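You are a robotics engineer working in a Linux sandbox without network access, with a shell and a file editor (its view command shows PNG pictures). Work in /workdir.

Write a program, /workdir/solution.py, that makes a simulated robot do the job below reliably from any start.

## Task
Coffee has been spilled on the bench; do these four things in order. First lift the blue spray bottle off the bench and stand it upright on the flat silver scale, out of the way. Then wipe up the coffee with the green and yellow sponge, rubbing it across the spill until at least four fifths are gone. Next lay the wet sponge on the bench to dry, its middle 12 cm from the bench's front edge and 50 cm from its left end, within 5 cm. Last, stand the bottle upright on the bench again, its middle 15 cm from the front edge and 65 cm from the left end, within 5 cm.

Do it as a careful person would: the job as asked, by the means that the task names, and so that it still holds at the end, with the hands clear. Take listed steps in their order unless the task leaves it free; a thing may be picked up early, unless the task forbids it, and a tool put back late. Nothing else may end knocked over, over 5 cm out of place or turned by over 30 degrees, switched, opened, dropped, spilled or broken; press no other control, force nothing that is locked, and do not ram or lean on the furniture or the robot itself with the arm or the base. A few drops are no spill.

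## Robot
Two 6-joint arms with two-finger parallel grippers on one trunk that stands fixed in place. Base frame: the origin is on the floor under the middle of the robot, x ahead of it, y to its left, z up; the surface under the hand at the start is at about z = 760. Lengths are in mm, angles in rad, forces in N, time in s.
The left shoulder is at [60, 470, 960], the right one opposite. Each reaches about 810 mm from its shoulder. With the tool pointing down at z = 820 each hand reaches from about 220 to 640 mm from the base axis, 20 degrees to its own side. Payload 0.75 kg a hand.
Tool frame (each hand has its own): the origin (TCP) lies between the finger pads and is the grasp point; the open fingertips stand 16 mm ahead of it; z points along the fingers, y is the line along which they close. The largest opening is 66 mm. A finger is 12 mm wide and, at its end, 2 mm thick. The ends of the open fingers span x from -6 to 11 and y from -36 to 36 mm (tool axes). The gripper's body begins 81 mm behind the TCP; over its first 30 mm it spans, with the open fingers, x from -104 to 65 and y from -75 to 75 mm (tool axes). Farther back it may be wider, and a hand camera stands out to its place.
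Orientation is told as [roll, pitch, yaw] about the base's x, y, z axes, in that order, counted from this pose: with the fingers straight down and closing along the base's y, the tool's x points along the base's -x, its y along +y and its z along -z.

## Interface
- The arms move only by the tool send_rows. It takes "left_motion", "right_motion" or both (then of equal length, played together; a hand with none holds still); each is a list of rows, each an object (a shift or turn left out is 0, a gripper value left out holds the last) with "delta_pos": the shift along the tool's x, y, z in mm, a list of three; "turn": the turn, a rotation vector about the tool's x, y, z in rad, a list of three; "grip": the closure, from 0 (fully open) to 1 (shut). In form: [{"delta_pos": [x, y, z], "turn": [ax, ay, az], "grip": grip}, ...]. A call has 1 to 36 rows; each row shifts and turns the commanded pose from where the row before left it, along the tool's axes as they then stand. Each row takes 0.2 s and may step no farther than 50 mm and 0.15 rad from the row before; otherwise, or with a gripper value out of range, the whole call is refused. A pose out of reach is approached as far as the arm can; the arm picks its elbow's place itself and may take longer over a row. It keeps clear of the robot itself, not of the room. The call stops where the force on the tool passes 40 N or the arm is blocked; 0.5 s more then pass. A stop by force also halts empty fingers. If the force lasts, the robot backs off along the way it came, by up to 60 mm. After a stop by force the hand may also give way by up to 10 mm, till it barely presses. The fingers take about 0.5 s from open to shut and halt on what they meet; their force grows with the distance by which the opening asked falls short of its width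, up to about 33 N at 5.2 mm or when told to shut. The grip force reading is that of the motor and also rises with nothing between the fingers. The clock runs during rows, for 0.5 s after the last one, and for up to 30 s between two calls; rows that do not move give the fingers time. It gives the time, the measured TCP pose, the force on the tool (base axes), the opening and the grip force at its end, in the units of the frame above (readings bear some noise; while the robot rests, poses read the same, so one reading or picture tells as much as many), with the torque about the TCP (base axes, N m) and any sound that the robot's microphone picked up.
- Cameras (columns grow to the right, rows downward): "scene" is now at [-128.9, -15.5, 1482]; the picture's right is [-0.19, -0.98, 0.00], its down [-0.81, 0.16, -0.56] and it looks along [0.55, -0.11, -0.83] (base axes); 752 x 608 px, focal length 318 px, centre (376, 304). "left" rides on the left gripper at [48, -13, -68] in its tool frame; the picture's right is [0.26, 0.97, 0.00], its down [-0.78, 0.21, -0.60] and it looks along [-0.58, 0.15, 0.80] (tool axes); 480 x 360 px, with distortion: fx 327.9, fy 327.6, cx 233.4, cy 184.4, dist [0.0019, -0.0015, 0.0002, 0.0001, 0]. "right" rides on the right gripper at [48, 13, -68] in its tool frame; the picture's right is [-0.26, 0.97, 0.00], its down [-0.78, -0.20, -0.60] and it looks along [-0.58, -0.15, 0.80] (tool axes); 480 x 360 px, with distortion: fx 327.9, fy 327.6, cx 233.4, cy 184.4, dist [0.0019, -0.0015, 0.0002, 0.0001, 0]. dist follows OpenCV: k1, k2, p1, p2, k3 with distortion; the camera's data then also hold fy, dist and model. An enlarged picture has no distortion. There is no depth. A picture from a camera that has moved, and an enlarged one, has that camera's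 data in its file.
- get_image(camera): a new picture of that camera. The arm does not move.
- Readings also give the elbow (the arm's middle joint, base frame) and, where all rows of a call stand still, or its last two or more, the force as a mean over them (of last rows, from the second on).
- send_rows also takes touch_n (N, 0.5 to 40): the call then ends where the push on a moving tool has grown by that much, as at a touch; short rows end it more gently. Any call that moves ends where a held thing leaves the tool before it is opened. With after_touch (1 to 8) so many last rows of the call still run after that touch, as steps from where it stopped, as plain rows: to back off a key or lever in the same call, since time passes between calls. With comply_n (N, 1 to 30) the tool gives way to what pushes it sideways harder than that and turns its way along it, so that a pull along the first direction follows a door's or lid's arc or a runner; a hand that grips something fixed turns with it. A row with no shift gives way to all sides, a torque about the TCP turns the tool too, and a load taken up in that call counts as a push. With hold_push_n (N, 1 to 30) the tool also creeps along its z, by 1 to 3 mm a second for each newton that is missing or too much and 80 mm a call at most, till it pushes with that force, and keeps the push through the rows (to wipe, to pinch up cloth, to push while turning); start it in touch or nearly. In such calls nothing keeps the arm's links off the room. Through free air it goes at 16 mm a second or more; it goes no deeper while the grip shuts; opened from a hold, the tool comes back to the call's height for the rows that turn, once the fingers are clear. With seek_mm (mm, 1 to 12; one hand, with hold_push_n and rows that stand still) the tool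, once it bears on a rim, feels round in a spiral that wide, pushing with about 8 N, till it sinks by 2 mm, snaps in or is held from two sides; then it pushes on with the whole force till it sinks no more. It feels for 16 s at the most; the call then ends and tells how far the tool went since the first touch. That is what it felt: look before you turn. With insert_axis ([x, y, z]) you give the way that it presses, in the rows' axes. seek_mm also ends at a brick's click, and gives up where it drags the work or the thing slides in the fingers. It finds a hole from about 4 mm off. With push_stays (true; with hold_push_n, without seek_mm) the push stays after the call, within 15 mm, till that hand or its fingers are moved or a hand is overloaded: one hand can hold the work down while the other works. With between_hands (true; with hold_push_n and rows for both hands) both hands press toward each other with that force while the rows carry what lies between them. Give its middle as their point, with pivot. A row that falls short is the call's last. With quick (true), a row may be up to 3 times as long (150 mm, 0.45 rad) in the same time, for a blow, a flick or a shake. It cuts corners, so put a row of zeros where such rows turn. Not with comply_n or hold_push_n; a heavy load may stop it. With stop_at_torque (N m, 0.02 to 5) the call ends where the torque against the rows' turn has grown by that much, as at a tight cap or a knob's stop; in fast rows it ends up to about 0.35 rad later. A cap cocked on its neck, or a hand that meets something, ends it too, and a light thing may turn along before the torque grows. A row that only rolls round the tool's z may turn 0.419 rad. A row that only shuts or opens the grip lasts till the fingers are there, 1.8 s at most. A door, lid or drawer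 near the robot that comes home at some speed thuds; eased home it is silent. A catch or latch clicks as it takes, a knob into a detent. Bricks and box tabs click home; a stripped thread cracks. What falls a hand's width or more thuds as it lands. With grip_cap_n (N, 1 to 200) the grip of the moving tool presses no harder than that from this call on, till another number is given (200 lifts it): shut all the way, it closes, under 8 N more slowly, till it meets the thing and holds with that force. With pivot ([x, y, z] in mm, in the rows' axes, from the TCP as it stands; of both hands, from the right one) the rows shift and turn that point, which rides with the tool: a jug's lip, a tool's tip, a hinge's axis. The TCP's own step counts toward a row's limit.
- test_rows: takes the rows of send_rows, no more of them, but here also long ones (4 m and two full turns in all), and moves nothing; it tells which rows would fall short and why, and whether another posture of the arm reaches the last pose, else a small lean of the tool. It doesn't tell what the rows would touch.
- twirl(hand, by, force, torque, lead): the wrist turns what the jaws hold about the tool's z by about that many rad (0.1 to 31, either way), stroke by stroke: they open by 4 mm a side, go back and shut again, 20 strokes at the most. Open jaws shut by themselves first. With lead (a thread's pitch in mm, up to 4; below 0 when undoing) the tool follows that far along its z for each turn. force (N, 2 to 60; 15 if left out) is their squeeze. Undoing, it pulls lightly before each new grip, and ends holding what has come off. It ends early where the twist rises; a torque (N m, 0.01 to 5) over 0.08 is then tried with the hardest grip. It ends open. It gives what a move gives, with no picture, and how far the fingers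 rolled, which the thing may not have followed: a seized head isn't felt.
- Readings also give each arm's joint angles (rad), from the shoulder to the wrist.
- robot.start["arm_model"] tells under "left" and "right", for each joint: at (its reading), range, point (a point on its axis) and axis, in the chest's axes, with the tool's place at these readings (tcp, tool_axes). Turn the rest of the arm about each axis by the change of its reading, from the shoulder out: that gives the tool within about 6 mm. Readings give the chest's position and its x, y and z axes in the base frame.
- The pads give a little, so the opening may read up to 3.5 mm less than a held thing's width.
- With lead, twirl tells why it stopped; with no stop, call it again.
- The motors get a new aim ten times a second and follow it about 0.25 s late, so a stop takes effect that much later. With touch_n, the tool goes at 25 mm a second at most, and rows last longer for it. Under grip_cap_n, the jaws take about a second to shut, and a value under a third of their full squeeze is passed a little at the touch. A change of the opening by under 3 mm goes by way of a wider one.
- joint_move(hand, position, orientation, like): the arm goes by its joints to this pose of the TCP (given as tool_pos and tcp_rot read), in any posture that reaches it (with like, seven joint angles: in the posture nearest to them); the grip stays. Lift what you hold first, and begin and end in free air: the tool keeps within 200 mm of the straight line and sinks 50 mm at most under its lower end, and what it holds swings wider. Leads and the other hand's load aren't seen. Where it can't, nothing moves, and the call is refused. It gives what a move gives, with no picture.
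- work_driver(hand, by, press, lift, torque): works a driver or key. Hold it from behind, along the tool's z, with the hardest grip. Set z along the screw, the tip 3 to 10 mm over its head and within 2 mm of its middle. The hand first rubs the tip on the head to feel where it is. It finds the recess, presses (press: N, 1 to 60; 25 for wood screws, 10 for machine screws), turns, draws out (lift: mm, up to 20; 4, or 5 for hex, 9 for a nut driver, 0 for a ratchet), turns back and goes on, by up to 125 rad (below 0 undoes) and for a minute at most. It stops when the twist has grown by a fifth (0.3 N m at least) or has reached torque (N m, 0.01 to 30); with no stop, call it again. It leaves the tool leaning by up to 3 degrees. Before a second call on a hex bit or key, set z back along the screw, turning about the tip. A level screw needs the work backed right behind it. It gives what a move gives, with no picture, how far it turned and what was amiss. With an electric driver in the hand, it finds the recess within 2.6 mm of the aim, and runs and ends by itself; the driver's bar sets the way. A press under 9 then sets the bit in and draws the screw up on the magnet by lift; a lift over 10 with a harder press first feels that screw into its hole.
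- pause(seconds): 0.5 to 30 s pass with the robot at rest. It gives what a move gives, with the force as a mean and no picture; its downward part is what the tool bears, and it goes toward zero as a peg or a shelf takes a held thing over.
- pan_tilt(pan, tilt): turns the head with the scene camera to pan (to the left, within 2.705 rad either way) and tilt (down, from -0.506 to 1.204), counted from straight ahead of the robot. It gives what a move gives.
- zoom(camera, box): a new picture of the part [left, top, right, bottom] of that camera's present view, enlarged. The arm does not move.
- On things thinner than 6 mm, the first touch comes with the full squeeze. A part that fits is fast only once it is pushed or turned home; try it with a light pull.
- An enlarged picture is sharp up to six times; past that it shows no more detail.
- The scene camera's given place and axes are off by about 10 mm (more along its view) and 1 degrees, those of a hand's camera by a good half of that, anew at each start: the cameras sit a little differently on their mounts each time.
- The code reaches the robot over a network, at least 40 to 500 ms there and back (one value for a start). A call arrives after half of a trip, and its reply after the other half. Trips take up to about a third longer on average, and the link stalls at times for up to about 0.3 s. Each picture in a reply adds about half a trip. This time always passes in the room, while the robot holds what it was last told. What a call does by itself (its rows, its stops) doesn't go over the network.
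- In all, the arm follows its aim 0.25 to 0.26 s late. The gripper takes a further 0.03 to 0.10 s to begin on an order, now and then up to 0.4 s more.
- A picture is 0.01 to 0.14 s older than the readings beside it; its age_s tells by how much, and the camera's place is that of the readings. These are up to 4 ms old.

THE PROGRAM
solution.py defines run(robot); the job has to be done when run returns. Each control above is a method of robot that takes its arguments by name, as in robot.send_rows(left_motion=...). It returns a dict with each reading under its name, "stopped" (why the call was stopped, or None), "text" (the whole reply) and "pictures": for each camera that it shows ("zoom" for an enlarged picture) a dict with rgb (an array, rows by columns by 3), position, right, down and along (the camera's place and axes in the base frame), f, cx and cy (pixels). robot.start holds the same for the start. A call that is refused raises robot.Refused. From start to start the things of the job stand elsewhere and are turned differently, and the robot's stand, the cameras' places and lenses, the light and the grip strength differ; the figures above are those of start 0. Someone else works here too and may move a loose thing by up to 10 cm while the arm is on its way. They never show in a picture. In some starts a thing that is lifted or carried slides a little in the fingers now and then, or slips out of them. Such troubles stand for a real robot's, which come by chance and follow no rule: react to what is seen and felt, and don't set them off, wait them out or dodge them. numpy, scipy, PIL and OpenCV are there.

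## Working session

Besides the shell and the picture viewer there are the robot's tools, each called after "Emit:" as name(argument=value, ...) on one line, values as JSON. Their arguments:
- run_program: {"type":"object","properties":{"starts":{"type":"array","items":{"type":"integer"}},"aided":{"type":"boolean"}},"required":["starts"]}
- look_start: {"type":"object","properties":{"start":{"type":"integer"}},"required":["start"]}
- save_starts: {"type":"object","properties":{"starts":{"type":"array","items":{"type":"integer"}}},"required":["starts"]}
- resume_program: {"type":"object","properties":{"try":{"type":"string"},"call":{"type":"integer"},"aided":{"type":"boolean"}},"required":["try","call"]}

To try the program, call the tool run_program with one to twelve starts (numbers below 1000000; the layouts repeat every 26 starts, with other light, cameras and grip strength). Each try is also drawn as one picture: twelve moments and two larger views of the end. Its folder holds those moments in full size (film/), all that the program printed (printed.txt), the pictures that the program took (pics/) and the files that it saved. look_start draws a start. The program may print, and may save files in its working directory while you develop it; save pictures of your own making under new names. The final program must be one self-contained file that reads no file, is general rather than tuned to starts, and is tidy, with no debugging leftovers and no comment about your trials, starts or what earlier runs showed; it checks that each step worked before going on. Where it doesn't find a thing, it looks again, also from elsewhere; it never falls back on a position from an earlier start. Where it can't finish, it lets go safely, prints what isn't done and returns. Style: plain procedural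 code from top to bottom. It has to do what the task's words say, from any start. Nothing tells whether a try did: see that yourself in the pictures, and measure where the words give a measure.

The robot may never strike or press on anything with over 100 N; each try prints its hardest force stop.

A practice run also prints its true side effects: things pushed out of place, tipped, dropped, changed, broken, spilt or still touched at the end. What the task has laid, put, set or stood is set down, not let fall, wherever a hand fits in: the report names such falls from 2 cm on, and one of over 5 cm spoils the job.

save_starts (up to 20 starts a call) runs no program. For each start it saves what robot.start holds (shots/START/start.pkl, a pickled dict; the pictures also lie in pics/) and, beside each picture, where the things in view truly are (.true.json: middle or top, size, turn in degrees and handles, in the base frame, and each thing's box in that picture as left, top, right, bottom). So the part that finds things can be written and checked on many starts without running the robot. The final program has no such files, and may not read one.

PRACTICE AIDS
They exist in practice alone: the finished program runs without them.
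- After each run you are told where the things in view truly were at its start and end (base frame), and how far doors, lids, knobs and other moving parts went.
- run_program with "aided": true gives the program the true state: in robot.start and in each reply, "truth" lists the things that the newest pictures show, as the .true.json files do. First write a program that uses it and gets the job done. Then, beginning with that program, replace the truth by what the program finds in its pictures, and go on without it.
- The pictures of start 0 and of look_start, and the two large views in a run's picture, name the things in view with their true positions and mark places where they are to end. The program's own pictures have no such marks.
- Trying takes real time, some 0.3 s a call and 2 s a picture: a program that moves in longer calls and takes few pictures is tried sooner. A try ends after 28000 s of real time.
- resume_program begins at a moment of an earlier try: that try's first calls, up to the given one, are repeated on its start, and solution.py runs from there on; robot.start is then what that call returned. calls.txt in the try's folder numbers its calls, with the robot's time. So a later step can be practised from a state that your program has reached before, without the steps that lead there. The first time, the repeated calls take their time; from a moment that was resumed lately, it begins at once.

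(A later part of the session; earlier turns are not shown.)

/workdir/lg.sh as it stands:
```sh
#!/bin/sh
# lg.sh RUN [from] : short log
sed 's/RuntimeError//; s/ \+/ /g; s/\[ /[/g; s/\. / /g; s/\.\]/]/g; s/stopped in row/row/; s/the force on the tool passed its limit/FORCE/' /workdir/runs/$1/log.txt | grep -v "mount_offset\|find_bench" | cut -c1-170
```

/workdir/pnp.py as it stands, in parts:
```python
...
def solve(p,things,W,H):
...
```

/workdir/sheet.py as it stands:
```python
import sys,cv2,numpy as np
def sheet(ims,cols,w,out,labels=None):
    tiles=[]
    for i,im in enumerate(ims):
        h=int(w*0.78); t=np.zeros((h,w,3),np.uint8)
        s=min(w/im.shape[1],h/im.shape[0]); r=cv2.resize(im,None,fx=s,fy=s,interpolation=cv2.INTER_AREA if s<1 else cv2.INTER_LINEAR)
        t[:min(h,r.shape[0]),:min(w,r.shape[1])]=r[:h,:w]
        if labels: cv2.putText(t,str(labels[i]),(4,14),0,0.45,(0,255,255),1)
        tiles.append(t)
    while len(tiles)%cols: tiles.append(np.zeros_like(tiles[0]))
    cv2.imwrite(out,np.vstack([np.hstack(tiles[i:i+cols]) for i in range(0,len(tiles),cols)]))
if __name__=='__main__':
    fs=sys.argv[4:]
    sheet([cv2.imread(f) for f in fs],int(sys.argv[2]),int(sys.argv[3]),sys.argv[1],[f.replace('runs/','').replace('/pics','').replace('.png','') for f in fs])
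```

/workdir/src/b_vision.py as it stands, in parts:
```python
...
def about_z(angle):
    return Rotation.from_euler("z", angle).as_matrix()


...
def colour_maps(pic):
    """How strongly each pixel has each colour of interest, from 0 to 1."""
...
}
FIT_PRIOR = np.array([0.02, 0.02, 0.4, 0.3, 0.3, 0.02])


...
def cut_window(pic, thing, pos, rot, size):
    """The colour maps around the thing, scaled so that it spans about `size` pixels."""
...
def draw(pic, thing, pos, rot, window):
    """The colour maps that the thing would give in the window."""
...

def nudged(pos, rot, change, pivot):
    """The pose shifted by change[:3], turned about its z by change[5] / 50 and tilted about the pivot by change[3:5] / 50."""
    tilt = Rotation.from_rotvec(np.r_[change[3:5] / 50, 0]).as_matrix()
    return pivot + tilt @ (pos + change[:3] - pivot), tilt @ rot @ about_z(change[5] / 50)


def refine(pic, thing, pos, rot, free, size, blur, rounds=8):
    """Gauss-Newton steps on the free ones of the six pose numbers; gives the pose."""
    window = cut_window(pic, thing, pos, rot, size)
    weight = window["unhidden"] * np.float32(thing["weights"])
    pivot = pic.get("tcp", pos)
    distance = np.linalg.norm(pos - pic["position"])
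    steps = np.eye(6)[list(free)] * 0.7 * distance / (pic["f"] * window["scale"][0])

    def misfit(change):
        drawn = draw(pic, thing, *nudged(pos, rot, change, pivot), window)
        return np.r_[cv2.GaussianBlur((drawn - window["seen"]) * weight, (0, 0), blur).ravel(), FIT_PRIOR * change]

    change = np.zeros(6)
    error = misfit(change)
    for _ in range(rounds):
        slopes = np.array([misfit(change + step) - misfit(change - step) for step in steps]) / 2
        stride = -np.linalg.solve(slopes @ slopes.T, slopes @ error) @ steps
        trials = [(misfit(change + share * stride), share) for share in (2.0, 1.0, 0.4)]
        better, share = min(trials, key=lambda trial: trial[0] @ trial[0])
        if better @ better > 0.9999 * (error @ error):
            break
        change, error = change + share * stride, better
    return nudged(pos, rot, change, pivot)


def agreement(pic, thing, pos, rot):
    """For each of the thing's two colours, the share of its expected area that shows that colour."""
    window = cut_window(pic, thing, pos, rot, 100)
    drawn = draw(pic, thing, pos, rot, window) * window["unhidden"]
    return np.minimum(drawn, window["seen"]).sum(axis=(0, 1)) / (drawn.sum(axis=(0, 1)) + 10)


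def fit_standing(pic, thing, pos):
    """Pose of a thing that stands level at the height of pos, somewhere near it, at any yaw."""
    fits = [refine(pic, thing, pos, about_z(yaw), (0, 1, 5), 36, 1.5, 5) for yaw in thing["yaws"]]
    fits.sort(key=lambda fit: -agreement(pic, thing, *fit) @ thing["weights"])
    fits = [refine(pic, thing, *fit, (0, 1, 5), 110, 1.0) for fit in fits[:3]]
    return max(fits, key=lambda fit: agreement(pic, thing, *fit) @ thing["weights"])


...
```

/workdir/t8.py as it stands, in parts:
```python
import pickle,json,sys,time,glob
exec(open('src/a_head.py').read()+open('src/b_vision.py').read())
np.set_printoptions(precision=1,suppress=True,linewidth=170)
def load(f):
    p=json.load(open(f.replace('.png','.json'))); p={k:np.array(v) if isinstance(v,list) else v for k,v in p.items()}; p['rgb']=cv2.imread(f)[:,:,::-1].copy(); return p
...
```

View /tmp/s.png

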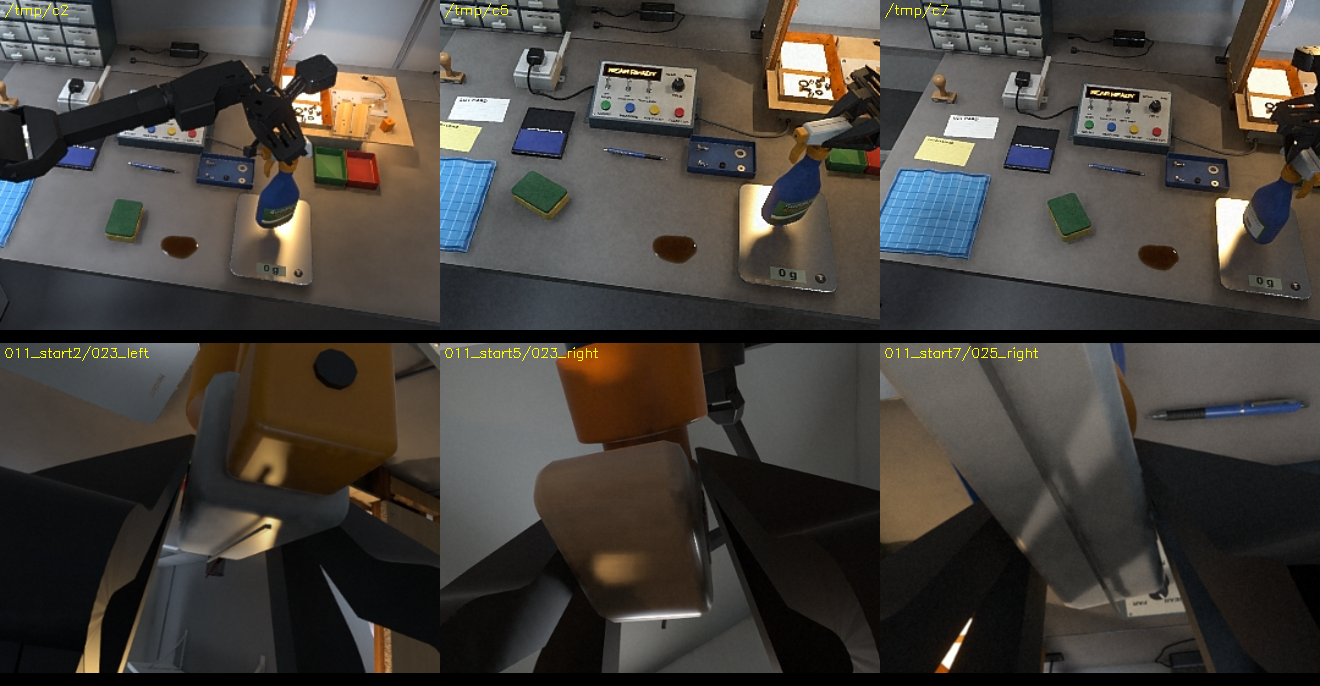

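```bash
cd /workdir; python3 sheet.py /tmp/s.png 3 400 runs/011_start2/pics/0{73,75,80}_zoom.png runs/011_start5/pics/0{76,78,83}_zoom.png; ./lg.sh 011_start2 | awk '/plan_grip/{n++} n==2' | cut -c1-140 | head -30
```

```text
[65.7] plan_grip -> (left, 0.00, 0.00, 0.05) 
[74.3] move l at [300.5 232.1 1048.1] err [1.6 1.5 -1.9] rot 0.9 F [-8 9 -7] op 66.0
[76.8] move l at [300.2 230.6 897.4] err [1.3 0 0.4] rot 0.3 F [2 -3 6] op 66.0
[76.8] measure -> ([349.3 233.6 759.3], <yaw -0.2 z [1.4 -0.8]>) in tool [-48.7 3.4 106.3] fit5 q [99 22.3] err [1.3 4.6 -0.7]
[81.2] move l at [348.5 232.8 828.8] err [-0.8 -0.8 -2.5] rot 0.5 F [-11 8 1] op 66.0
[81.2] measure -> ([350.3 232.2 760.7], <yaw -0.1 z [2.4 -1.1]>) in tool [-2.8 -1.2 36 ] fit6 q [99.5 0 ] err [2.3 3.2 0.7]
[83.2] move l at [349 232.3 812.5] err [-1.3 0.1 -2.2] rot 0.4 F [-10 8 3] op 66.0
[83.2] measure -> ([350.1 232.3 761.3], <yaw -0.1 z [2.4 -0.9]>) in tool [-2 -0.4 19.2] fit7 q [99.5 0 ] err [2.1 3.3 1.3]
[86.0] move l at [350.2 232.9 786.4] err [0.1 0.6 -1.9] rot 0.5 F [3 -3 6] op 66.0
[86.0] measure -> ([349.6 232.7 761.2], <yaw -0.0 z [2.4 -0.9]>) in tool [0.9 -0.1 -6.8] fit8 q [99 0] err [1.6 3.7 1.2]
[89.3] set_grip -> 50.20 [350.2 234.6 785 ] 5.3
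[91.8] move l at [349.6 234.9 808.6] err [-0.6 0.3 -4.4] rot 0.6 F [-2 1 -10] op 48.5
[94.9] move l at [359.2 105.8 815.3] err [1.3 -0.3 2.3] rot 0.2 F [-11 14 2] op 48.5
[97.0] move l at [359.4 105.2 795.9] err [1.5 -0.9 2.9] rot 0.4 F [4 -4 5] op 48.5
[98.3] move l at [357.2 106.2 788.6] err [-0.7 0.1 -0.4] rot 0.2 F [0 1 6] op 48.5
[99.8] move l at [357.9 105.4 785.4] err [-0 -0.7 0.4] rot 0.1 F [3 -2 6] op 48.5
[101.2] move l at [358 105.3 783.7] err [0.1 -0.8 1.7] rot 0.3 F [1 -2 8] op 48.7
[104.2] move l at [272.4 106.5 782.7] err [4.5 0.4 0.7] rot 0.3 F [10 -12 -1] op 48.5
[107.6] move l at [351 103.4 782.1] err [-6.9 -2.7 0.1] rot 0.6 F [-15 11 7] op 48.5
[110.4] move l at [351.9 106.1 802.7] err [0.9 2.7 -7.4] rot 0.9 F [5 -7 -8] op 48.5
[113.6] move l at [347.4 286.7 815.4] err [0.5 -0 2.4] rot 0.6 F [11 -8 -5] op 48.5
[113.6] coffee_near -> [] 
[115.8] move l at [348.7 248.3 816.3] err [1.8 1.6 3.3] rot 0.9 F [-10 9 1] op 48.5
[117.9] move l at [345.9 246.6 785.3] err [-1 -0.1 0.3] rot 0.6 F [-0 1 7] op 48.5
[119.8] set_grip -> 65.50 [346 246.8 785.1] 0.1
[121.8] move l at [347.5 245.6 844.5] err [-1.3 -0.2 -2.6] rot 0.3 F [-3 1 -10] op 65.5
[124.9] move l at [347.8 247.1 1050.2] err [0.3 1.5 0.2] rot 0.1 F [-0 -1 -9] op 65.5
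[128.1] move l at [308.5 449.9 1072.3] err [-1.5 -0.1 2.3] rot 1.2 F [12 -2 4] op 65.5
[128.1] find_sponge -> ([328.2 263.1 760 ], <yaw 4.7 z [0 0]>) fit9 q [93.4 62.4] err [-13.8 0.1 0 ]
[128.1] find_bottle -> ([360.5 -97.2 778 ], <yaw 120.8 z [0 0]>) fit10 q [81.7 74 ] err [-16.8 5.1 0.5]
```

View /tmp/s.png

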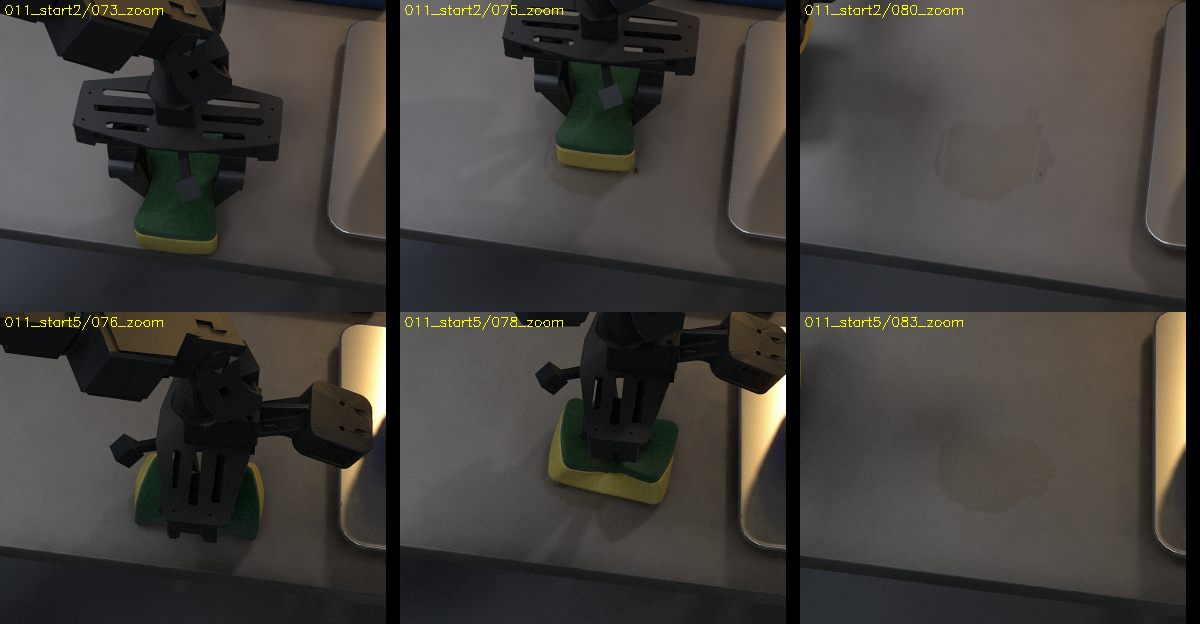

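```bash
cd /workdir; cp -r src /tmp/src_ctx2; python3 - <<'E'
import re
p='src/b_vision.py'; s=open(p).read()
a=s.index('def nudged('); b=s.index('def agreement(')
s=s[:a]+'''def nudged(pos, rot, change, pivot):
    """The pose shifted by change[:3], turned about its z by change[5] and tilted about the pivot by change[3:5]."""
    tilt = Rotation.from_rotvec(np.r_[change[3:5], 0]).as_matrix()
    return pivot + tilt @ (pos + change[:3] - pivot), tilt @ rot @ about_z(change[5])


def refine(pic, thing, pos, rot, spread, sizes, rounds=8):
    """The pose near the given one that fits the picture best, found by Gauss-Newton steps in ever finer windows.

    `spread` tells how far off each number of nudged() is likely to be; 0 keeps that number as it is.
    """
    spread = np.array(spread, float)
    pivot = pic.get("pivot", pos)
    change = np.zeros(6)
    for size in sizes:
        window = cut_window(pic, thing, *nudged(pos, rot, change, pivot), size)
        pixel = np.linalg.norm(pos - pic["position"]) / (pic["f"] * window["scale"][0])
        blur = max(1.0, 55 / size)
        weight = window["unhidden"] * np.float32(thing["weights"]) * np.float32(pixel * np.sqrt(1.4 * blur / size))
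        steps = np.diag(np.repeat([0.7, 0.014], 3) * pixel)[spread > 0]

        def misfit(trial):
            drawn = draw(pic, thing, *nudged(pos, rot, trial, pivot), window)
            return np.r_[cv2.GaussianBlur((drawn - window["seen"]) * weight, (0, 0), blur).ravel(), trial / (spread + 1e-9)]

        error = misfit(change)
        for _ in range(rounds):
            slopes = np.array([misfit(change + step) - misfit(change - step) for step in steps]) / 2
            stride = -np.linalg.solve(slopes @ slopes.T, slopes @ error) @ steps
            trials = [(misfit(change + share * stride), share) for share in (2.0, 1.0, 0.4)]
            better, share = min(trials, key=lambda trial: trial[0] @ trial[0])
            if better @ better > 0.9999 * (error @ error):
                break
            change, error = change + share * stride, better
    return nudged(pos, rot, change, pivot)


'''+s[b:]
s=s.replace('''FIT_PRIOR = np.array([0.02, 0.02, 0.4, 0.3, 0.3, 0.02])
''','''# How far off a first guess at a pose may be: shifts along x, y and z, tilts about x and y, and yaw.
STANDING = (40, 40, 0, 0, 0, 1.0)
HANGING = (4, 4, 25, 0.15, 0.15, 0.1)
FROM_AFAR = (30, 30, 4, 0.05, 0.05, 0.1)
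FROM_NEAR = (15, 15, 4, 0.04, 0.04, 0.05)
''')
s=s.replace("refine(pic, thing, pos, about_z(yaw), (0, 1, 5), 36, 1.5, 5)","refine(pic, thing, pos, about_z(yaw), STANDING, (36,), 5)")
s=s.replace("refine(pic, thing, *fit, (0, 1, 5), 110, 1.0)","refine(pic, thing, *fit, STANDING, (110,))")
open(p,'w').write(s)
E
cat > t16.py <<'E'
exec(open('t8.py').read().split("if __name__")[0])
import sys
for f in sys.argv[1:]:
    p=load(f); hsv=cv2.cvtColor(cv2.GaussianBlur(p['rgb'].astype(np.float32)/255,(0,0),.7),cv2.COLOR_RGB2HSV)
    g=colour_maps(p)['green']
    out=np.hstack([p['rgb'][...,::-1],np.dstack([g*255]*3).astype(np.uint8),np.dstack([np.clip(hsv[...,1]*500,0,255)]*3).astype(np.uint8)])
    cv2.imwrite('/tmp/g_'+f.split('/')[-1],out)
    print(f,[hsv[y,x].round(2).tolist() for y,x in ((100,240),(150,240),(200,240))])
E
python3 t16.py runs/011_start7/pics/05[037]_right.png; python3 sheet.py /tmp/s.png 1 1100 /tmp/g_05[037]_right.png
```

```text
runs/011_start7/pics/050_right.png [[141.52000427246094, 0.33000001311302185, 0.3199999928474426], [142.27000427246094, 0.25999999046325684, 0.3499999940395355], [35.63999938964844, 0.03999999910593033, 0.4099999964237213]]
runs/011_start7/pics/053_right.png [[140.57000732421875, 0.3499999940395355, 0.3100000023841858], [140.88999938964844, 0.28999999165534973, 0.3499999940395355], [31.940000534057617, 0.07000000029802322, 0.2199999988079071]]
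runs/011_start7/pics/057_right.png [[137.5800018310547, 0.4000000059604645, 0.23999999463558197], [138.99000549316406, 0.28999999165534973, 0.28999999165534973], [142.33999633789062, 0.2199999988079071, 0.3499999940395355]]
```

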